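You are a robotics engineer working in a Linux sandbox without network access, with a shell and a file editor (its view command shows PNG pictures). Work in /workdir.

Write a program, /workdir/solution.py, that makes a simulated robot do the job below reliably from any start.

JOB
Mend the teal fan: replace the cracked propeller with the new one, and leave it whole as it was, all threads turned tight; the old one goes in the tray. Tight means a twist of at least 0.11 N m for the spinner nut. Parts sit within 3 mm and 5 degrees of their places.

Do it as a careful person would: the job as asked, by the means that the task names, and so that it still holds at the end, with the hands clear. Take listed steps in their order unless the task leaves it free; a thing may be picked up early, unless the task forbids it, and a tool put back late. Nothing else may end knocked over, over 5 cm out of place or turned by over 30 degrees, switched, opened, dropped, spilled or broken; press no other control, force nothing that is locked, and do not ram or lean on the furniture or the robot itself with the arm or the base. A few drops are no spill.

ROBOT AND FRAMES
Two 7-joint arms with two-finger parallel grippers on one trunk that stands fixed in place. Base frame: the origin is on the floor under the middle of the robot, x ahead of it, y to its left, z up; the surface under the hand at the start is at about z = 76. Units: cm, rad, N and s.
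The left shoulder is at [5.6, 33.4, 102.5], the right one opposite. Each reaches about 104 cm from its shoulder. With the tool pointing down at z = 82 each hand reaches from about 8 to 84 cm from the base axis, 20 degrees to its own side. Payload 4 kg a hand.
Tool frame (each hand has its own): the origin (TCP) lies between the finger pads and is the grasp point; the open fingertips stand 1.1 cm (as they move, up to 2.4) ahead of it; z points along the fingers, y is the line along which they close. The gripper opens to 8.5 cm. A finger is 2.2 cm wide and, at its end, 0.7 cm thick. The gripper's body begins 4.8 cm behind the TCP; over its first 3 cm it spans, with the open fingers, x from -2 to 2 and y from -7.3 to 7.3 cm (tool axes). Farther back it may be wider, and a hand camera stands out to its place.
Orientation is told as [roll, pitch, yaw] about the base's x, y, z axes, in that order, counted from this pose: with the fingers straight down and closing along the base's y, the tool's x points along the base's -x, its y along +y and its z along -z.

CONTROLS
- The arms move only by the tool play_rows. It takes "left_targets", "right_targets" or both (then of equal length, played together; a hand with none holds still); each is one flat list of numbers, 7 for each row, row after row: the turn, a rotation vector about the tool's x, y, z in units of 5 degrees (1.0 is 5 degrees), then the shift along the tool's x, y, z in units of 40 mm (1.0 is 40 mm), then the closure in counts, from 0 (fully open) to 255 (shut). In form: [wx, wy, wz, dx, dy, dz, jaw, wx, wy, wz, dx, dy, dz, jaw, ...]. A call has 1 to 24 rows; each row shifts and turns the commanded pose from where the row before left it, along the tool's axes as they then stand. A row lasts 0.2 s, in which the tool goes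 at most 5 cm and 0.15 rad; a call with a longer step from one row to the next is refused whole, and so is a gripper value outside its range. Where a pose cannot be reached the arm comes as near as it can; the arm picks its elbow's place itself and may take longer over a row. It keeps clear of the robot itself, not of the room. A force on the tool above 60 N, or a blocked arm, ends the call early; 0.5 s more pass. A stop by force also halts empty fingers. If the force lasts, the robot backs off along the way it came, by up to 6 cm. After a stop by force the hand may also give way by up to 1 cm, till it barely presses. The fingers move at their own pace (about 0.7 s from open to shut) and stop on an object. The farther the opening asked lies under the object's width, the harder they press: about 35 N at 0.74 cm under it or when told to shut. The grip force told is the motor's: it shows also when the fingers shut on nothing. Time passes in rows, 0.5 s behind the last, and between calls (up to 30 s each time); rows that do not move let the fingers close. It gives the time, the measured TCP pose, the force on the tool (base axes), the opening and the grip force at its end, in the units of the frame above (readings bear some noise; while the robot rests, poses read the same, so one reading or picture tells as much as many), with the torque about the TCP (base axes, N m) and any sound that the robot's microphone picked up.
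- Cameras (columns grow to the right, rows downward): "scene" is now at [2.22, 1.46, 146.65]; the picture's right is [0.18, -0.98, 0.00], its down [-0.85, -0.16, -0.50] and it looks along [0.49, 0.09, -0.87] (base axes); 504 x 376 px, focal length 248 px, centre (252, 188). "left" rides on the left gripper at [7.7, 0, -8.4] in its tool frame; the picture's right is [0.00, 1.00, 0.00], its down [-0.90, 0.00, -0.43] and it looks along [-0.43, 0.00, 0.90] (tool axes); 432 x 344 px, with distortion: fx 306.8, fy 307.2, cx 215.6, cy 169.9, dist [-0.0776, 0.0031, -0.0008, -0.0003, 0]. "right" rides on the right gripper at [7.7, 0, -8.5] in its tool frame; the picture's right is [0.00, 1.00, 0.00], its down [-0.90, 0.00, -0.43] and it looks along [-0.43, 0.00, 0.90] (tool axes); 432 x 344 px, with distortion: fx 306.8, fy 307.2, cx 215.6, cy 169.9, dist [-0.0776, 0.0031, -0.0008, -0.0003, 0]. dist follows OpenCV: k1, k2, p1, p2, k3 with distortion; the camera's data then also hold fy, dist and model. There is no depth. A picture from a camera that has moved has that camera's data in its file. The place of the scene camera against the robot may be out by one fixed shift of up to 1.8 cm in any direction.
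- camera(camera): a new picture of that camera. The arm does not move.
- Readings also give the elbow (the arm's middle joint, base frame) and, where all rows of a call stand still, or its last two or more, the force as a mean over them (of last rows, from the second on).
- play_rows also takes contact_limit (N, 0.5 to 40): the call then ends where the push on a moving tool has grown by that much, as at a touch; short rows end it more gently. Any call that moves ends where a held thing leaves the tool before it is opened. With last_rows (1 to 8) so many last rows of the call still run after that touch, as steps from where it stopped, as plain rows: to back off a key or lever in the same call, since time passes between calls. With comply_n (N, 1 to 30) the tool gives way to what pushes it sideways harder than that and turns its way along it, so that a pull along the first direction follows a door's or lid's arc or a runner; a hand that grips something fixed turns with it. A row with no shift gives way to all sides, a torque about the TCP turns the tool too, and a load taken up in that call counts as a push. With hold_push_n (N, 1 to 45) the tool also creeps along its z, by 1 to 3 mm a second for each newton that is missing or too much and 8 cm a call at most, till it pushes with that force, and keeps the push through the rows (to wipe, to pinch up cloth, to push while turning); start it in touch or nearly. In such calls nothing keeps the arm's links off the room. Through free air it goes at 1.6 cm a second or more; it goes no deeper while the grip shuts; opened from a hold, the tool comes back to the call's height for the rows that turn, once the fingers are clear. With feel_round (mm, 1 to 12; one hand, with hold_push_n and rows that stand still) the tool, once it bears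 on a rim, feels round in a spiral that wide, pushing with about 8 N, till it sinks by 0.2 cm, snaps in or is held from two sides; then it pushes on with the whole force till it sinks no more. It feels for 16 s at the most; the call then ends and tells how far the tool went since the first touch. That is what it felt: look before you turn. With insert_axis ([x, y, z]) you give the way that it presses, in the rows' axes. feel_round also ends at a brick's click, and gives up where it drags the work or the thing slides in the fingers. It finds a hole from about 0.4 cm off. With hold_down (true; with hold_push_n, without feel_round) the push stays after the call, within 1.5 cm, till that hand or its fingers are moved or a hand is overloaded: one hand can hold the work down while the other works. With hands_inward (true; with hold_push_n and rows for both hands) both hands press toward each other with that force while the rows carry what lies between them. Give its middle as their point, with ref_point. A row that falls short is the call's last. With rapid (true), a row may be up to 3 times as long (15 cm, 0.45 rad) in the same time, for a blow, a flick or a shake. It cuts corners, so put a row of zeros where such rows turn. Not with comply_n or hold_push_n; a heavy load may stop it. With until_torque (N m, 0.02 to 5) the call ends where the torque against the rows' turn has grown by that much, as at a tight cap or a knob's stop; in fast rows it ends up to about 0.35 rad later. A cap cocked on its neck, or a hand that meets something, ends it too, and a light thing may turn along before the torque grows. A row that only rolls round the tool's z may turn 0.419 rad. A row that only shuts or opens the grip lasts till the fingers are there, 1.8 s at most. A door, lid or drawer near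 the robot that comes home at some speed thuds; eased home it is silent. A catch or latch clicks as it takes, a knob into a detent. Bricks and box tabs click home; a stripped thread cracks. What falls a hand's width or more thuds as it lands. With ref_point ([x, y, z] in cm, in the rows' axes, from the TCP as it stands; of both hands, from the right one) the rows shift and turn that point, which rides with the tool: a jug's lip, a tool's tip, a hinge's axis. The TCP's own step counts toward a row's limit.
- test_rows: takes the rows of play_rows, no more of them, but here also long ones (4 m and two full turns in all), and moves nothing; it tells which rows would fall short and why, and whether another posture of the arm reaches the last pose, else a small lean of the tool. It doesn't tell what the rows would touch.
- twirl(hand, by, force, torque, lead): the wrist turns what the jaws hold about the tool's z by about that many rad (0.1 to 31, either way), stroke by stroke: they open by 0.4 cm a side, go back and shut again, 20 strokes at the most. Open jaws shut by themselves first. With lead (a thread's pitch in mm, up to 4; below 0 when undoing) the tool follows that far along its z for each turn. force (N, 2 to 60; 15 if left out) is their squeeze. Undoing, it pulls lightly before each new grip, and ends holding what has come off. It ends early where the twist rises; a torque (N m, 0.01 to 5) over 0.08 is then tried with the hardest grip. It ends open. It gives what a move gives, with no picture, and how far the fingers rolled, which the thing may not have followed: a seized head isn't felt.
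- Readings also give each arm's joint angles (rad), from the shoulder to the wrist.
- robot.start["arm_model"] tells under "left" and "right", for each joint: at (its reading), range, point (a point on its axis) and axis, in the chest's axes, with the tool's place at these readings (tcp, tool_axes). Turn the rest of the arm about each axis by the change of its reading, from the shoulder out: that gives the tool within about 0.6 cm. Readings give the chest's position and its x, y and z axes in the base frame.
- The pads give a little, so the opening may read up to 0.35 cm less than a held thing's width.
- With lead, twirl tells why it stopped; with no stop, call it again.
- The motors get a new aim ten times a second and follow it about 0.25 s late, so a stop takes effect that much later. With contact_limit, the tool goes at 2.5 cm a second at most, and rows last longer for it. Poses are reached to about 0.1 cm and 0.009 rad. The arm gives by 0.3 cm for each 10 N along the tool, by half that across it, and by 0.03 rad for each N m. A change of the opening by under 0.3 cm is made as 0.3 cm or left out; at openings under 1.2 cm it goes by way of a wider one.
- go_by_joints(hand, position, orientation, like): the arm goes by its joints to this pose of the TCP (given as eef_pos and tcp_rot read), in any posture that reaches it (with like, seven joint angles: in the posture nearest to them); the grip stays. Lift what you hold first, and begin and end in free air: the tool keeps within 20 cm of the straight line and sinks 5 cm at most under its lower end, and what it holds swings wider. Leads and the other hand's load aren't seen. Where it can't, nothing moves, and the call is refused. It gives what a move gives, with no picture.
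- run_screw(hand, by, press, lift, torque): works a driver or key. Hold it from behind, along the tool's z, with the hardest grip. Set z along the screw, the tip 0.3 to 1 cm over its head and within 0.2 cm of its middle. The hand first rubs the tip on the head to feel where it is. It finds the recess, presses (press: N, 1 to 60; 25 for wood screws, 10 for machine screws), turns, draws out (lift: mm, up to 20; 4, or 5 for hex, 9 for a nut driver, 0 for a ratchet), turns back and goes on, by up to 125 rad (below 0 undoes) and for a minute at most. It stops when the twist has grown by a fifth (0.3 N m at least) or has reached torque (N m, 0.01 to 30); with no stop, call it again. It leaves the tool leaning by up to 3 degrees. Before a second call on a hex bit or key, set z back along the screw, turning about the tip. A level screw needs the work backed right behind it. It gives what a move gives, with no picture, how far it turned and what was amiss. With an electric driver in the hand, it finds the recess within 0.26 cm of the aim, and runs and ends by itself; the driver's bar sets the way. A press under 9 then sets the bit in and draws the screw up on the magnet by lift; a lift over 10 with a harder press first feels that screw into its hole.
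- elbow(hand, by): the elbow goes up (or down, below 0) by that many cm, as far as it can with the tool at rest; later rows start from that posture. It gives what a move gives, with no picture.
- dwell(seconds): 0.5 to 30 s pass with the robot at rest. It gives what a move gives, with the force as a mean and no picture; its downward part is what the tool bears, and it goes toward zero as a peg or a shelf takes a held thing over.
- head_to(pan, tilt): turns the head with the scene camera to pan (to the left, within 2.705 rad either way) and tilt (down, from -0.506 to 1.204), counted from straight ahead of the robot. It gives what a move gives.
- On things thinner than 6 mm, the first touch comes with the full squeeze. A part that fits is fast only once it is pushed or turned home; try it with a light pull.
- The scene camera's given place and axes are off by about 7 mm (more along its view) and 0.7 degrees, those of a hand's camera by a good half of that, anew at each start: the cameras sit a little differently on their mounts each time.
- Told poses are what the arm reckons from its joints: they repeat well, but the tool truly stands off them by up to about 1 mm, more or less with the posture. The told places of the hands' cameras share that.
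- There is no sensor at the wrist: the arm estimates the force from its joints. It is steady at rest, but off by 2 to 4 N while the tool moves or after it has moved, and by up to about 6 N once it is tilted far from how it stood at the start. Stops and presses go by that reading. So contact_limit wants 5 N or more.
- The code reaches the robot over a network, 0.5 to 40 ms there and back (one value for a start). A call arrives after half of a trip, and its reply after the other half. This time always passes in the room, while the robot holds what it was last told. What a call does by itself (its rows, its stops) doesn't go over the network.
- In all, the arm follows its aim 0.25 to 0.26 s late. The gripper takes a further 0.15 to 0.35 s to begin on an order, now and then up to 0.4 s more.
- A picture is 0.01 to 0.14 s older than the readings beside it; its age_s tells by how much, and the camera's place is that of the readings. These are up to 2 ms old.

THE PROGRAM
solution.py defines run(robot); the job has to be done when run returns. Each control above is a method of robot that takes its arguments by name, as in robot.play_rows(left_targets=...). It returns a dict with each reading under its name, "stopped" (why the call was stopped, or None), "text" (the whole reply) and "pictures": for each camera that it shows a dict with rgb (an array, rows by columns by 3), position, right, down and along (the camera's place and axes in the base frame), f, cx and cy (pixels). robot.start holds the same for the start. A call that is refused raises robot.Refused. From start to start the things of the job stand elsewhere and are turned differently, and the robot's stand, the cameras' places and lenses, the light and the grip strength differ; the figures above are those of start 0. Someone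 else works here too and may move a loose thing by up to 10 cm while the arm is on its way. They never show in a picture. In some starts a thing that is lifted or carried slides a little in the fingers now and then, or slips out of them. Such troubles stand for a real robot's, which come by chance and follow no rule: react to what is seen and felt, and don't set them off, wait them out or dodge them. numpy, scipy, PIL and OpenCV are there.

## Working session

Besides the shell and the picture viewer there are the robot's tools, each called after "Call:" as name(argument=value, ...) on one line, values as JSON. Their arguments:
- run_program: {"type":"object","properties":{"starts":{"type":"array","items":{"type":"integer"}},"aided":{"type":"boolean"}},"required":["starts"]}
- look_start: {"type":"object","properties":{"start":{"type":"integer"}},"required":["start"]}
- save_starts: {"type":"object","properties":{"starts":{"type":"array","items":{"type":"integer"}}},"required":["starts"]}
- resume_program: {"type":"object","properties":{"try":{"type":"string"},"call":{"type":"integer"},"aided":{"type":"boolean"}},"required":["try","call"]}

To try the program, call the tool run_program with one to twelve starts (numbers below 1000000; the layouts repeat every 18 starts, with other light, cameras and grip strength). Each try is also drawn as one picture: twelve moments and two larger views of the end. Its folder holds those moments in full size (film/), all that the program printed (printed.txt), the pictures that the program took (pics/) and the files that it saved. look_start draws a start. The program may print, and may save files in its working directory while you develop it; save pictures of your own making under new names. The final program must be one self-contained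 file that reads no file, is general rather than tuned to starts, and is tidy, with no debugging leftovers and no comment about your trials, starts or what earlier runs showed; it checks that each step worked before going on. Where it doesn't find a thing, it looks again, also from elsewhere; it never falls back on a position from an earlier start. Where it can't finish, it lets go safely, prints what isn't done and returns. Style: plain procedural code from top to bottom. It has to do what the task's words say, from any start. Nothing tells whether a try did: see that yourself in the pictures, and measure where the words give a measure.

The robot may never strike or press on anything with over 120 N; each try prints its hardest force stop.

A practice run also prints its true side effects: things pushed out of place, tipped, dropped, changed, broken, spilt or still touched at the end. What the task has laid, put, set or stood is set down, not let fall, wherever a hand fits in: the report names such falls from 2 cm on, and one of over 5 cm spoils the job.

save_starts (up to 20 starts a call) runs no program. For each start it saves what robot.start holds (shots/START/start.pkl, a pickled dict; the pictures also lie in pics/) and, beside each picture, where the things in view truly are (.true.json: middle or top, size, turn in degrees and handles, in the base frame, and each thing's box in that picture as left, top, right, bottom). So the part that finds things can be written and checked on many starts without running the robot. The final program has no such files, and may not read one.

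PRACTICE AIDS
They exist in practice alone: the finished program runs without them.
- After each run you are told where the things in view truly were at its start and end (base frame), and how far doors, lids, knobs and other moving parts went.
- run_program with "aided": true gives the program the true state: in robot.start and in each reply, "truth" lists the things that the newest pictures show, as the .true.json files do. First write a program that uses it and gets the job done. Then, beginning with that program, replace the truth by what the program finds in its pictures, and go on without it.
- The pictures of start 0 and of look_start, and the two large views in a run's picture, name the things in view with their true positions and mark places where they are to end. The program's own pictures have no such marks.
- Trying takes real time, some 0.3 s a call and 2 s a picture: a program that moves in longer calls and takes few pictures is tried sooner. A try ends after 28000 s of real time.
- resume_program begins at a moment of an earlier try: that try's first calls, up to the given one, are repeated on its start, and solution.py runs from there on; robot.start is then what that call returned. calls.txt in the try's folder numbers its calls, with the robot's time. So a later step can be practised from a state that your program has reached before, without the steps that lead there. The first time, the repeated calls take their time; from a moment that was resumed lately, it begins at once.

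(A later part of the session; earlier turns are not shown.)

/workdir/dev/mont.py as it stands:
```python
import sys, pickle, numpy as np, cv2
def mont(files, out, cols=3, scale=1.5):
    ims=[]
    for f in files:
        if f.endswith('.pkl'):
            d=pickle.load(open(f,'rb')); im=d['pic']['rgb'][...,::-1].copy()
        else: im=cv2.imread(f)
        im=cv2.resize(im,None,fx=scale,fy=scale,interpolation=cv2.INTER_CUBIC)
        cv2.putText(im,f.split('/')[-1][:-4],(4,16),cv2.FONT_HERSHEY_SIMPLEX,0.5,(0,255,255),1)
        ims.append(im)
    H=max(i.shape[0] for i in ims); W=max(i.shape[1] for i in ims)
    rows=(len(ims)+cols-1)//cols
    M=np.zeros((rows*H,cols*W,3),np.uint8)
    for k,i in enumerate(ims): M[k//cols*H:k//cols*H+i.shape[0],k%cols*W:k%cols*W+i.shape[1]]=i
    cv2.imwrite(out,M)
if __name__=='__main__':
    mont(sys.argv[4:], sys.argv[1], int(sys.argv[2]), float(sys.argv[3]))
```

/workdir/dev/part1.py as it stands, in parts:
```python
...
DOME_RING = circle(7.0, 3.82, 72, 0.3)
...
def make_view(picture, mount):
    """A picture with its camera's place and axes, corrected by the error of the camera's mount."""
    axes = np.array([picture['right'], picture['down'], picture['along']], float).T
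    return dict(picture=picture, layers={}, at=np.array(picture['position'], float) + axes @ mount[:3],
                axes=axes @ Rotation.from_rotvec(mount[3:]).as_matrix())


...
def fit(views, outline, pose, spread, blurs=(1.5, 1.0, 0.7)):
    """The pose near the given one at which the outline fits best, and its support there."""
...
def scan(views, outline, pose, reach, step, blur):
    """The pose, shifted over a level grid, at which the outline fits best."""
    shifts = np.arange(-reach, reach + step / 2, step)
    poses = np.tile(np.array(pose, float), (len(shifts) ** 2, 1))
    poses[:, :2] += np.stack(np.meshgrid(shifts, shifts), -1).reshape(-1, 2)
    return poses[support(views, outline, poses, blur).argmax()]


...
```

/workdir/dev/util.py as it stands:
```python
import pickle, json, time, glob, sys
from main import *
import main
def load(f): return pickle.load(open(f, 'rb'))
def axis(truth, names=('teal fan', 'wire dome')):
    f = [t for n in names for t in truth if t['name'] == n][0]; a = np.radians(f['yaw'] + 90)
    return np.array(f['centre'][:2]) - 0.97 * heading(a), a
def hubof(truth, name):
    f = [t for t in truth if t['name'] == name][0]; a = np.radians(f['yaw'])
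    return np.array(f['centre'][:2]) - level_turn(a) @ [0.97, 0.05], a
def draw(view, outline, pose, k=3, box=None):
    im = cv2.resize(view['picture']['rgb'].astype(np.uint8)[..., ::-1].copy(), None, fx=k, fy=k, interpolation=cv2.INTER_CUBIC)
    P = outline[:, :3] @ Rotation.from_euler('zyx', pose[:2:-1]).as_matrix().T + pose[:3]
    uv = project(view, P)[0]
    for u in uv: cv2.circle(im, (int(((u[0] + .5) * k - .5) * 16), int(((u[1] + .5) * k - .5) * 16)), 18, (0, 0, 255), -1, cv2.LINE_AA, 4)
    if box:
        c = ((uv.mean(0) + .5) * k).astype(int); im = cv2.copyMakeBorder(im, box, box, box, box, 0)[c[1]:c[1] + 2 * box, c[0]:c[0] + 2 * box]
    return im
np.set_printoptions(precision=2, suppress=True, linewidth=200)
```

```bash
cd /workdir; for s in 1 2 3 4 6 7 9 11 12 13 14; do echo "== $s: $(grep Setback runs/020_start$s/printed.txt | grep -v "clip doesn't sit" | cut -c10-70 | uniq -c | head -4 | tr '\n' ';')"; grep "look_in_hand" runs/020_start$s/printed.txt | sed 's/.*slid \([0-9.inf]*\).*/\1/' | tr '\n' ' '; echo; grep "lower_onto\|find_post" runs/020_start$s/printed.txt | sed 's/.*#\([0-9]*\)\] lower_onto.*off/L\1/; s/.*#\([0-9]*\)\] find_post.*model/P\1/' | tr -s ' ' | tr '\n' ' '; echo; done; echo; grep -B7 -m1 "Setback" runs/020_start11/printed.txt | cut -c1-330
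```

```text
== 1: 
0.04 0.08 0.12 0.09 0.11 0.14 0.03 0.03 0.05 0.11 0.05 0.08 0.05 0.05 0.01 0.06 0.07 
L189 [-0.03 -0.08 -0.02] L215 [ 0.04 -0.02 0.04] L251 [0.01 0.01 0.01] P274 [-0.06 -0.01] score 0.75 L276 [ 0.03 0.01 -0.04] P297 [-0.01 -0.12] score 0.8 L299 [ 0.03 -0.02 -0.02] P320 [-0.09 -0.05] score 0.69 L322 [ 0.1 -0.03 -0.02] 
== 2: 
0.02 0.29 0.04 0.11 0.01 0.04 0.01 0.06 0.06 0.07 0.04 0.04 0.10 0.09 0.08 0.12 0.01 
L189 [-0.07 0. 0. ] L215 [0.01 0.04 0.02] L251 [-0.04 -0.06 0.03] P274 [-0.11 0.03] score 0.81 L276 [ 0.05 -0.01 -0.02] P297 [-0.08 -0.02] score 0.75 L299 [ 0.04 0.02 -0.01] P320 [-0.06 0.05] score 0.7 L322 [ 0.01 0.01 -0.02] 
== 3: 
0.22 0.23 0.02 0.05 0.02 0.08 0.05 0.09 0.04 0.08 0.09 0.05 0.08 0.13 0.02 0.05 0.02 
L188 [-0.05 0.01 -0.01] L213 [0.16 0.06 0.02] L249 [-0. -0.03 0.04] P272 [-0.03 -0.03] score 0.78 L274 [ 0. 0.01 -0.02] P295 [ 0.04 -0.01] score 0.79 L297 [-0.04 -0.02 -0.03] P318 [0.02 0.02] score 0.71 L320 [ 0.06 -0.06 -0.04] 
== 4: 
0.25 0.11 0.04 0.10 0.06 0.10 0.03 0.02 0.02 0.03 0.05 0.07 0.05 0.08 0.05 0.05 0.03 
L188 [ 0.02 -0.08 -0.04] L214 [0.07 0.03 0.02] L250 [ 0.03 -0.03 0.01] P273 [-0.1 -0.01] score 0.79 L275 [-0.03 -0.02 -0.02] P296 [-0.02 -0.05] score 0.79 L298 [ 0. -0.01 -0.02] P319 [-0.22 0.04] score 0.64 L322 [ 0.13 -0.04 -0.04] 
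== 6:      20 the right hand fell short of [ 65. -46.  84.];
0.07 0.05 0.09 0.14 

== 7:      20 the right hand fell short of [ 36. -63. 108.];
0.04 0.07 0.14 0.06 

== 9: 
0.21 0.29 0.03 0.06 0.05 0.05 0.02 0.09 0.04 0.07 0.08 0.06 0.03 0.04 0.05 0.10 0.04 
L188 [ 0.06 -0.02 0. ] L214 [0.15 0.08 0.04] L252 [ 0.06 -0.02 0.01] P275 [-0.01 -0.05] score 0.76 L277 [-0.03 0.01 -0.03] P298 [-0.01 0.04] score 0.69 L300 [-0.03 -0.03 -0.02] P321 [-0. 0.05] score 0.74 L323 [ 0.02 0.01 -0.04] 
== 11:       1 the cracked propeller has slipped out of the fingers;      1 the cracked propeller isn't to be seen;      8 the cracked propeller isn't where it was;
0.03 0.08 0.06 0.09 0.05 

== 12: 
0.06 0.02 0.04 0.07 0.15 0.13 0.07 0.02 0.03 0.04 0.92 0.08 0.08 0.05 0.04 0.04 0.06 
L189 [-0.02 -0.03 -0.02] L215 [0.05 0.08 0.04] L251 [ 0.05 -0.03 0.03] P274 [-0.15 0. ] score 0.8 L276 [ 0.01 0.06 -0.01] P297 [-0.1 0.01] score 0.81 L299 [ 0. -0.09 -0.04] P320 [-0.04 0.05] score 0.71 L322 [ 0.04 -0.02 -0.01] 
== 13:       2 the right hand fell short of [ 61. -10. 102.];      1 the right hand fell short of [ 42.  -0. 102.];      9 the right hand fell short of [ 42.  -0. 100.];      1 the right hand fell short of [ 42.  -0. 102.];
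0.06 0.06 

== 14: 
0.01 0.06 0.05 0.05 0.04 0.10 0.06 0.04 0.03 0.06 0.07 0.03 0.02 0.03 0.02 0.02 0.03 
L188 [-0. 0.01 -0. ] L214 [0.08 0.09 0.01] L252 [ 0.09 -0.04 -0.01] P275 [ 0.12 -0.04] score 0.73 L277 [-0.07 0.02 -0.02] P302 [ 0.04 -0.02] score 0.81 L304 [-0.04 -0.05 -0.04] P325 [-0.04 -0.01] score 0.78 L327 [ 0.03 0. -0.03] 

    [489s #140] pin_down spinner nut 034_right_set_down score 0.8 pose [ 52.68 -40.13  76.  ] err [-0.12 -0.03  0.  ] yawerr 0.0 tilt 0
[489s #140] STEP scrap ['cracked propeller']
    [496s #144] find_tray [32.5  19.25 79.4   0.    0.    0.  ] true [[32.4, 19.5, 77.7]]
    [503s #148] measure_fan left 037_left_measure_fan score 0.63 fan [38.08 -7.21] -2.82 err [-0.05 -0.06] 0.2 tilt 0
    [510s #152] pin_down cracked propeller 038_left_reach_for score 0.66 pose [38.11 -7.22 89.22] err [ 0.01 -0.09  0.02] yawerr -1.0 tilt 0
    [516s #156] look_in_hand 039_left_look_in_hand score 0.56 slid 0.05 in hand [-0.05  0.    4.31] pose [38.13 -7.18 89.22] err [0.03 0.05 0.02] yawerr -1.0 tilt 0
    [520s #157] play_rows left [38.15, -7.18, 97.43] [0.0, 0.002, 2.398] w 1.87 F [1.1, -2.4, 0.0] stopped in row 16 (left hand): the held thing left the tool; the commanded pose is now the measured one 
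Setback: the cracked propeller has slipped out of the fingers
```

```bash
cd /workdir; cat > dev/t7.py <<'E'
from util import *
for s in (13,7,1):
    print('start',s)
    for f in sorted(glob.glob(f'/workdir/runs/020_start{s}/0*right*.pkl'))[:30 if s!=1 else 90:1 if s==13 else 3]:
        d=load(f); r=d['r']; print(f.split('/')[-1][:22].ljust(22), np.round(r['right_eef_pos']), round(r['right_tcp_rot'][2],1), np.array(r['right_joint angles']), np.round(r['right_elbow']))
st=load('/workdir/shots/0/start.pkl')
for h in ('right','left'): print([j['range'] for j in st['arm_model'][h]['joints']] if 'joints' in st['arm_model'][h] else st['arm_model'][h])
E
cd dev; python3 t7.py; python3 mont.py ../v/b.png 3 1 ../runs/020_start8/01[0-5]*.pkl
```

```text
start 13
010_right_calibrate.pk [ 49. -11. 110.] -0.5 [ 2.96 -0.64  1.87  1.19  0.61  1.7   1.72] [ 31. -36. 136.]
011_right_calibrate.pk [ 48. -11. 103.] -1.5 [ 2.99 -0.56  2.15  1.41  0.47  1.42  0.81] [ 28. -35. 138.]
012_right_calibrate.pk [ 48. -11. 110.] -2.5 [ 3.   -0.53  2.12  1.22  0.45  1.62 -0.16] [ 27. -34. 139.]
013_right_calibrate.pk [ 48. -11. 103.] 2.8 [ 2.99 -0.56  2.15  1.4   0.47  1.43 -1.19] [ 28. -35. 138.]
014_right_calibrate.pk [ 48. -11. 110.] 2.0 [ 3.01 -0.53  2.12  1.22  0.45  1.62 -1.96] [ 27. -34. 139.]
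015_right_calibrate.pk [ 50. -17. 108.] -3.1 [ 2.76 -0.67  1.78  1.29  0.65  1.66 -0.81] [ 30. -41. 136.]
016_right_find.pkl     [ 41. -39. 103.] -2.4 [ 1.96 -0.82  1.28  1.8   0.78  1.62 -0.01] [ 18. -61. 132.]
017_right_survey_table [ 42. -35. 111.] -1.6 [ 2.11 -0.77  1.2   1.57  0.73  1.83  0.76] [ 22. -57. 133.]
018_right_survey_table [ 42. -61. 111.] -1.6 [ 1.74 -0.81  1.45  1.28  0.84  1.86  1.54] [ 12. -62. 132.]
019_right_reach_for.pk [ 61. -10.  99.] -3.1 [ 3.06 -1.05  1.69  0.96  1.07  1.76 -0.84] [ 42. -35. 124.]
020_right_look_in_hand [ 61. -10.  96.] -3.1 [ 3.03 -1.1   1.71  1.06  1.09  1.68 -0.88] [ 43. -36. 122.]
021_right_set_down.pkl [ 66. -35.  84.] -3.1 [ 2.56 -1.25  1.75  1.22  1.2   1.51 -0.53] [ 40. -54. 116.]
022_right_reach_for.pk [ 43. -22. 100.] -2.0 [ 2.51 -0.96  1.3   1.78  0.92  1.67 -0.16] [ 34. -52. 127.]
023_right_look_in_hand [ 43. -22.  95.] -2.0 [ 2.52 -1.02  1.35  1.88  0.99  1.59 -0.21] [ 36. -53. 125.]
024_right_set_down.pkl [ 58. -39.  84.] -2.0 [ 2.34 -1.25  1.65  1.57  1.25  1.5   0.38] [ 34. -61. 116.]
start 7
010_right_calibrate.pk [ 34. -21. 110.] -0.5 [-0.85 -0.02 -1.2   1.69 -0.02  1.46  2.3 ] [  4. -32. 144.]
013_right_calibrate.pk [ 34. -21. 103.] 2.8 [-0.57  0.07 -1.    1.88  0.07  1.23 -0.81] [  8. -35. 145.]
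016_right_find.pkl     [ 39. -53. 102.] -2.4 [-0.98  0.25 -0.56  1.68  0.14  1.24  1.14] [ 11. -42. 143.]
019_right_reach_for.pk [ 46. -23. 100.] 3.0 [-0.13  0.35 -0.53  1.65  0.19  1.19 -0.54] [ 20. -36. 142.]
022_right_reach_for.pk [ 26. -32. 100.] -2.2 [-0.64 -0.22 -0.54  2.19 -0.12  1.15  1.1 ] [ -2. -28. 143.]
025_right_reach_for.pk [ 28. -10. 100.] -1.1 [-0.04  0.2  -0.98  1.91  0.18  1.13  0.99] [ 14. -34. 144.]
028_right_reach_for.pk [ 34. -21. 103.] 3.0 [-1.46 -0.29 -1.51  1.89 -0.3   1.28 -0.05] [  4. -21. 143.]
031_right_measure_fan. [ 34. -21. 107.] 2.7 [-1.41 -0.32 -1.38  1.78 -0.32  1.43 -0.37] [  3. -19. 142.]
034_right_set_down.pkl [ 60. -47.  84.] -2.4 [-2.91 -1.07 -1.96  1.32 -0.98  1.37  1.67] [ 42. -23. 122.]
start 1
010_right_calibrate.pk [ 42. -18. 110.] -0.5 [ 0.37  0.18 -0.01  1.48  0.    1.48  2.25] [ 13. -31. 144.]
013_right_calibrate.pk [ 42. -19. 103.] 2.8 [ 0.66  0.22  0.36  1.68 -0.08  1.26 -0.64] [ 14. -28. 144.]
016_right_find.pkl     [ 45. -49. 102.] -2.4 [-0.05  0.3   0.45  1.6  -0.14  1.28  1.27] [ 19. -34. 143.]
019_right_reach_for.pk [ 55. -18. 100.] -3.1 [ 0.63  0.55  0.56  1.35 -0.29  1.32 -0.02] [ 24. -20. 138.]
022_right_reach_for.pk [ 36. -30. 100.] -2.0 [ 0.37  0.05  0.29  1.98 -0.02  1.11  1.02] [  8. -33. 144.]
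025_right_reach_for.pk [ 35.  -8. 100.] -1.0 [ 0.72  0.24  0.02  1.76 -0.    1.15  1.44] [ 14. -27. 143.]
028_right_reach_for.pk [ 42. -19. 103.] -3.1 [ 0.13  0.23 -0.32  1.67  0.08  1.26 -0.41] [ 16. -32. 144.]
031_right_measure_fan. [ 42. -19. 107.] 2.7 [ 0.19  0.2  -0.23  1.57  0.04  1.38 -0.88] [ 14. -32. 144.]
034_right_set_down.pkl [ 54. -59.  84.] -2.4 [-0.87  0.9  -0.73  1.39  0.63  1.09  0.78] [ 26. -58. 129.]
044_right_reach_for.pk [ 43. -48.  90.] -2.4 [-0.85  0.47 -0.64  1.87  0.35  0.91  0.79] [ 18. -48. 140.]
047_right_measure_fan. [ 42. -19. 106.] -1.2 [-0.41  0.38 -1.13  1.55  0.35  1.43  1.19] [ 20. -40. 142.]
050_right_measure_fan. [ 42. -19. 107.] -1.2 [-0.42  0.37 -1.13  1.56  0.34  1.42  1.21] [ 19. -40. 142.]
053_right_look_in_hand [ 42. -19.  99.] -2.4 [-0.24  0.36 -0.84  1.75  0.29  1.16  0.06] [ 20. -37. 142.]
056_right_measure_fan. [ 42. -19. 107.] -1.2 [ 0.67  0.19  0.36  1.59 -0.07  1.37  1.64] [ 13. -28. 144.]
059_right_look_in_hand [ 41. -74.  82.] -3.1 [-0.48  0.85  0.69  1.48 -0.59  1.03  1.36] [ 34. -48. 130.]
062_right_measure_fan. [ 42. -19. 106.] -1.2 [ 0.65  0.19  0.34  1.59 -0.07  1.37  1.64] [ 13. -28. 144.]
065_right_reach_for.pk [ 64. -39.  83.] -3.1 [ 0.16  0.88  0.53  1.28 -0.46  1.09  0.46] [ 38. -28. 129.]
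068_right_measure_fan. [ 42. -19. 106.] 2.7 [ 0.95  0.23  0.73  1.59 -0.15  1.39 -0.67] [ 12. -25. 143.]
071_right_look_in_hand [ 60. -46.  79.] -2.0 [ 0.06  0.89  0.52  1.46 -0.5   0.93  1.7 ] [ 39. -32. 129.]
074_right_measure_fan. [ 42. -19. 106.] 2.7 [ 0.94  0.21  0.71  1.6  -0.14  1.38 -0.67] [ 12. -26. 144.]
077_right_look_in_hand [35. -8. 98.] -1.0 [ 0.04  0.39 -0.9   1.75  0.33  1.16  1.1 ] [ 21. -33. 142.]
080_right_measure_fan. [ 42. -19. 107.] 2.7 [ 0.08  0.22 -0.38  1.56  0.08  1.38 -0.92] [ 15. -33. 144.]
083_right_measure_fan. [ 42. -19. 106.] 2.7 [ 0.07  0.21 -0.39  1.57  0.08  1.37 -0.92] [ 15. -33. 144.]
086_right_measure_fan. [ 42. -19. 106.] -1.2 [-0.24  0.29 -0.82  1.56  0.21  1.39  1.34] [ 17. -36. 143.]
089_right_measure_fan. [ 42. -19. 106.] -1.2 [-0.25  0.29 -0.83  1.56  0.21  1.39  1.34] [ 17. -36. 143.]
092_right_measure_fan. [ 42. -19. 107.] 2.7 [ 0.07  0.22 -0.38  1.57  0.08  1.37 -0.92] [ 15. -33. 144.]
095_right_measure_fan. [ 42. -19. 107.] 2.7 [ 0.09  0.21 -0.36  1.57  0.07  1.37 -0.91] [ 15. -33. 144.]
{'at': [0.27402, 0.13299, -0.39671, 1.39975, 0.05166, 1.61879, 2.47453], 'range': [[-3.05433, 3.05433], [-2.19911, 2.19911], [-3.05433, 3.05433], [0.03491, 2.53073], [-3.05433, 3.05433], [-2.04204, 2.04204], [-3.05433, 3.05433]], 'point': [[6.0, -33.0, -12.84], [6.15, -33.52, 0.0], [9.0, -33.38, 20.85], [11.3, -32.12, 41.74], [27.29, -18.77, 42.77], [35.6, -12.23, 43.28], [35.59, -12.22, 26.53]], 'axis': [[0.0, 0.0, 1.0], [-0.2706, 0.9627, 0.0], [-0.1277, -0.0359, -0.9912], [-0.6182, 0.7843, 0.0513], [-0.786, -0.6164, -0.0481], [-0.6171, 0.7869, -0.0003], [-0.0003, 0.0002, 1.0]], 'slides': [False, False, False, False, False, False, False], 'tcp': [35.6, -12.22, 12.33], 'tool_axes': [[-1.0, 0.0021, -0.0003], [0.0021, 1.0, -0.0002], [0.0003,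 -0.0002, -1.0]]}
{'at': [-0.78016, 0.57125, -1.54479, 1.35996, 0.57997, 1.73311, 2.48744], 'range': [[-3.05433, 3.05433], [-2.19911, 2.19911], [-3.05433, 3.05433], [0.03491, 2.53073], [-3.05433, 3.05433], [-2.04204, 2.04204], [-3.05433, 3.05433]], 'point': [[6.0, 33.0, -12.84], [5.62, 33.38, 0.0], [13.26, 41.84, 17.7], [20.97, 49.45, 35.74], [36.93, 36.55, 39.47], [45.21, 30.18, 41.19], [45.21, 30.16, 24.44]], 'axis': [[0.0, 0.0, -1.0], [-0.7034, 0.7107, 0.0], [0.3843, 0.3803, 0.8413], [0.5795, 0.61, -0.5405], [0.7832, -0.6002, 0.1623], [0.6082, 0.7937, 0.0003], [0.0006, -0.0002, -1.0]], 'slides': [False, False, False, False, False, False, False], 'tcp': [45.22, 30.16, 10.24], 'tool_axes': [[-1.0, -0.0002, -0.0006], [-0.0002, 1.0, -0.0002], [0.0006, -0.0002, -1.0]]}
```

View /workdir/v/b.png

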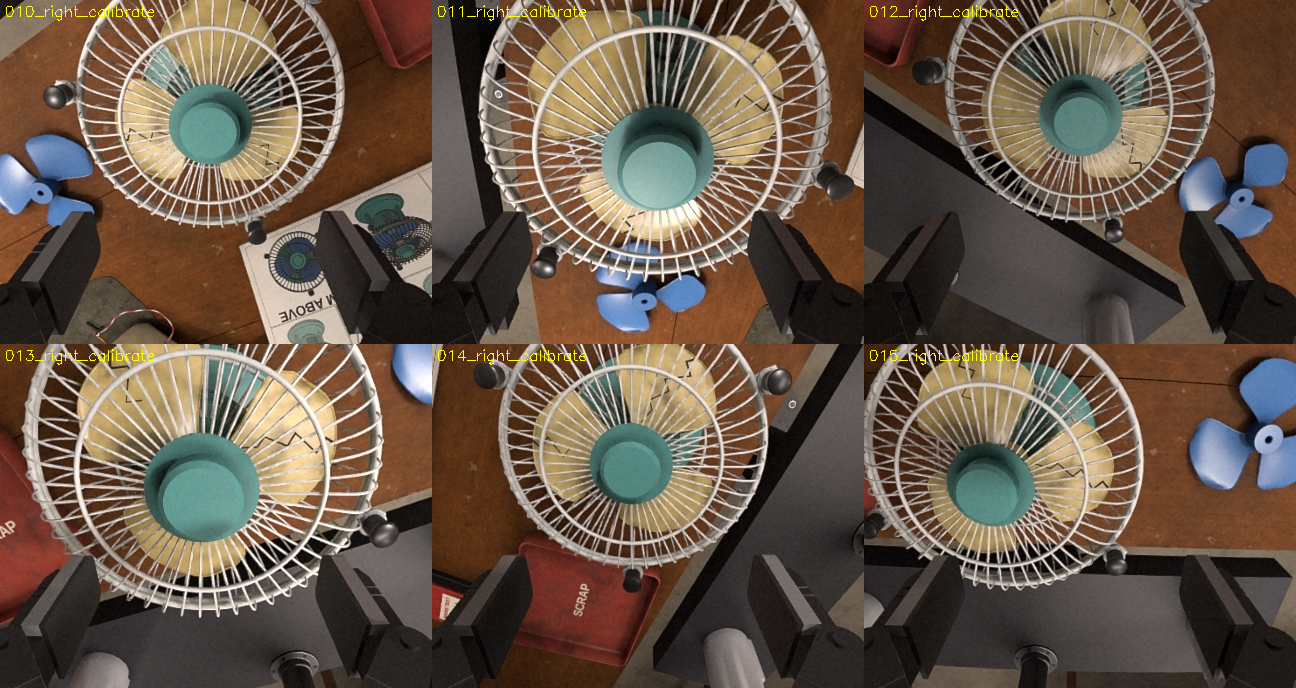

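```bash
cd /workdir; cat > dev/t8.py <<'E'
from util import *
D=[load(f) for f in sorted(glob.glob('/workdir/runs/020_start8/01[0-5]*.pkl'))]
fan=D[-1]['fan']; print(fan, axis(D[0]['truth']))
for d in D:
    v=make_view(d['pic'],np.zeros(6))
    a=fit([v],DOME_RING,fan,[.5,.5,.5,0,0,0],(2.5,1.5,.7))
    q=scan([v],DOME_RING,fan,2.4,.2,2.0); b=fit([v],DOME_RING,q,[.2,.2,.5,0,0,0])
    print(a[0][:3],round(a[1],2),b[0][:3],round(b[1],2))
for s in range(18):
    st=load(f'/workdir/shots/{s}/start.pkl'); print(s,*[f"{np.round(st[h+'_eef_pos'])} {np.array(st[h+'_joint angles'])[:3]}" for h in ('left','right')])
E
cd dev; python3 t8.py; ls ../runs/020_start6/film; python3 mont.py ../v/b.png 3 1 ../runs/020_start6/{001,017,018,021,024,027}*.pkl
```

```text
[38.7  -0.61 91.78  0.    0.   -0.13] (array([39.64, -0.57]), np.float64(-0.13962634015954636))
[38.7  -0.6  91.57] 0.83 [38.7  -0.61 91.6 ] 0.83
[39.15  0.15 91.62] 0.88 [39.14  0.15 91.62] 0.88
[39.6   0.72 95.07] 0.29 [39.92  0.21 91.65] 0.85
[40.3  -0.48 93.25] 0.34 [40.43 -0.51 91.67] 0.83
[39.31 -2.27 95.4 ] 0.32 [40.28 -1.1  91.67] 0.8
[40.77 -1.77 94.6 ] 0.36 [40.32 -0.12 91.72] 0.83
0 [ 45.  30. 113.] [-0.78  0.57 -1.54] [ 36. -12. 115.] [ 0.27  0.13 -0.4 ]
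1 [ 46.  -1. 115.] [ 0.59  0.57 -0.29] [ 41. -44. 116.] [0.65 0.24 1.26]
2 [ 37.   8. 116.] [ 0.43  0.22 -0.33] [ 48. -37. 111.] [0.66 0.37 1.14]
3 [ 45.   8. 108.] [ 0.35  0.39 -0.35] [ 44. -32. 112.] [-0.86  0.57 -1.58]
4 [ 41.  22. 113.] [-0.65  0.44 -1.5 ] [ 44. -13. 114.] [ 0.14  0.31 -0.49]
5 [ 45.  10. 112.] [ 0.27  0.37 -0.41] [ 38. -25. 115.] [-0.9   0.37 -1.59]
6 [ 46.   5. 116.] [ 0.47  0.44 -0.27] [ 42. -35. 114.] [ 2.   -0.52  1.39]
7 [ 45.  -9. 109.] [0.89 0.66 0.18] [ 31. -34. 121.] [-1.12 -0.2  -0.77]
8 [ 40.  23. 117.] [-0.08  0.12 -0.42] [ 34. -15. 121.] [ 0.45  0.07 -0.12]
9 [ 44.  13. 113.] [ 0.11  0.34 -0.57] [ 35. -30. 118.] [ 1.92 -0.52  1.05]
10 [ 46.   3. 117.] [ 0.64  0.48 -0.01] [ 48. -42. 111.] [0.53 0.39 1.14]
11 [ 45.  11. 112.] [ 0.28  0.34 -0.36] [ 39. -24. 115.] [-0.74  0.27 -1.32]
12 [ 46.   4. 117.] [ 0.57  0.47 -0.12] [ 38. -39. 118.] [-0.01  0.03  0.18]
13 [ 45.   8. 108.] [ 0.35  0.4  -0.35] [ 38. -26. 118.] [ 2.08 -0.34  1.39]
14 [ 43.  17. 113.] [ 0.07  0.25 -0.46] [ 41. -21. 113.] [-0.54  0.3  -1.19]
15 [ 36.  11. 115.] [ 0.62  0.14 -0.01] [ 41. -21. 116.] [-0.45  0.24 -1.02]
16 [ 37.   9. 114.] [ 0.55  0.19 -0.15] [ 32. -19. 119.] [ 0.46 -0.03 -0.01]
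17 [ 34.  15. 120.] [ 0.48  0.07 -0.07] [ 35. -14. 119.] [ 0.54  0.09 -0.05]
00_0s.png
01_9s.png
02_32s.png
03_55s.png
04_72s.png
05_97s.png
06_118s.png
07_151s.png
08_179s.png
09_260s.png
10_395s.png
11_502s.png
```

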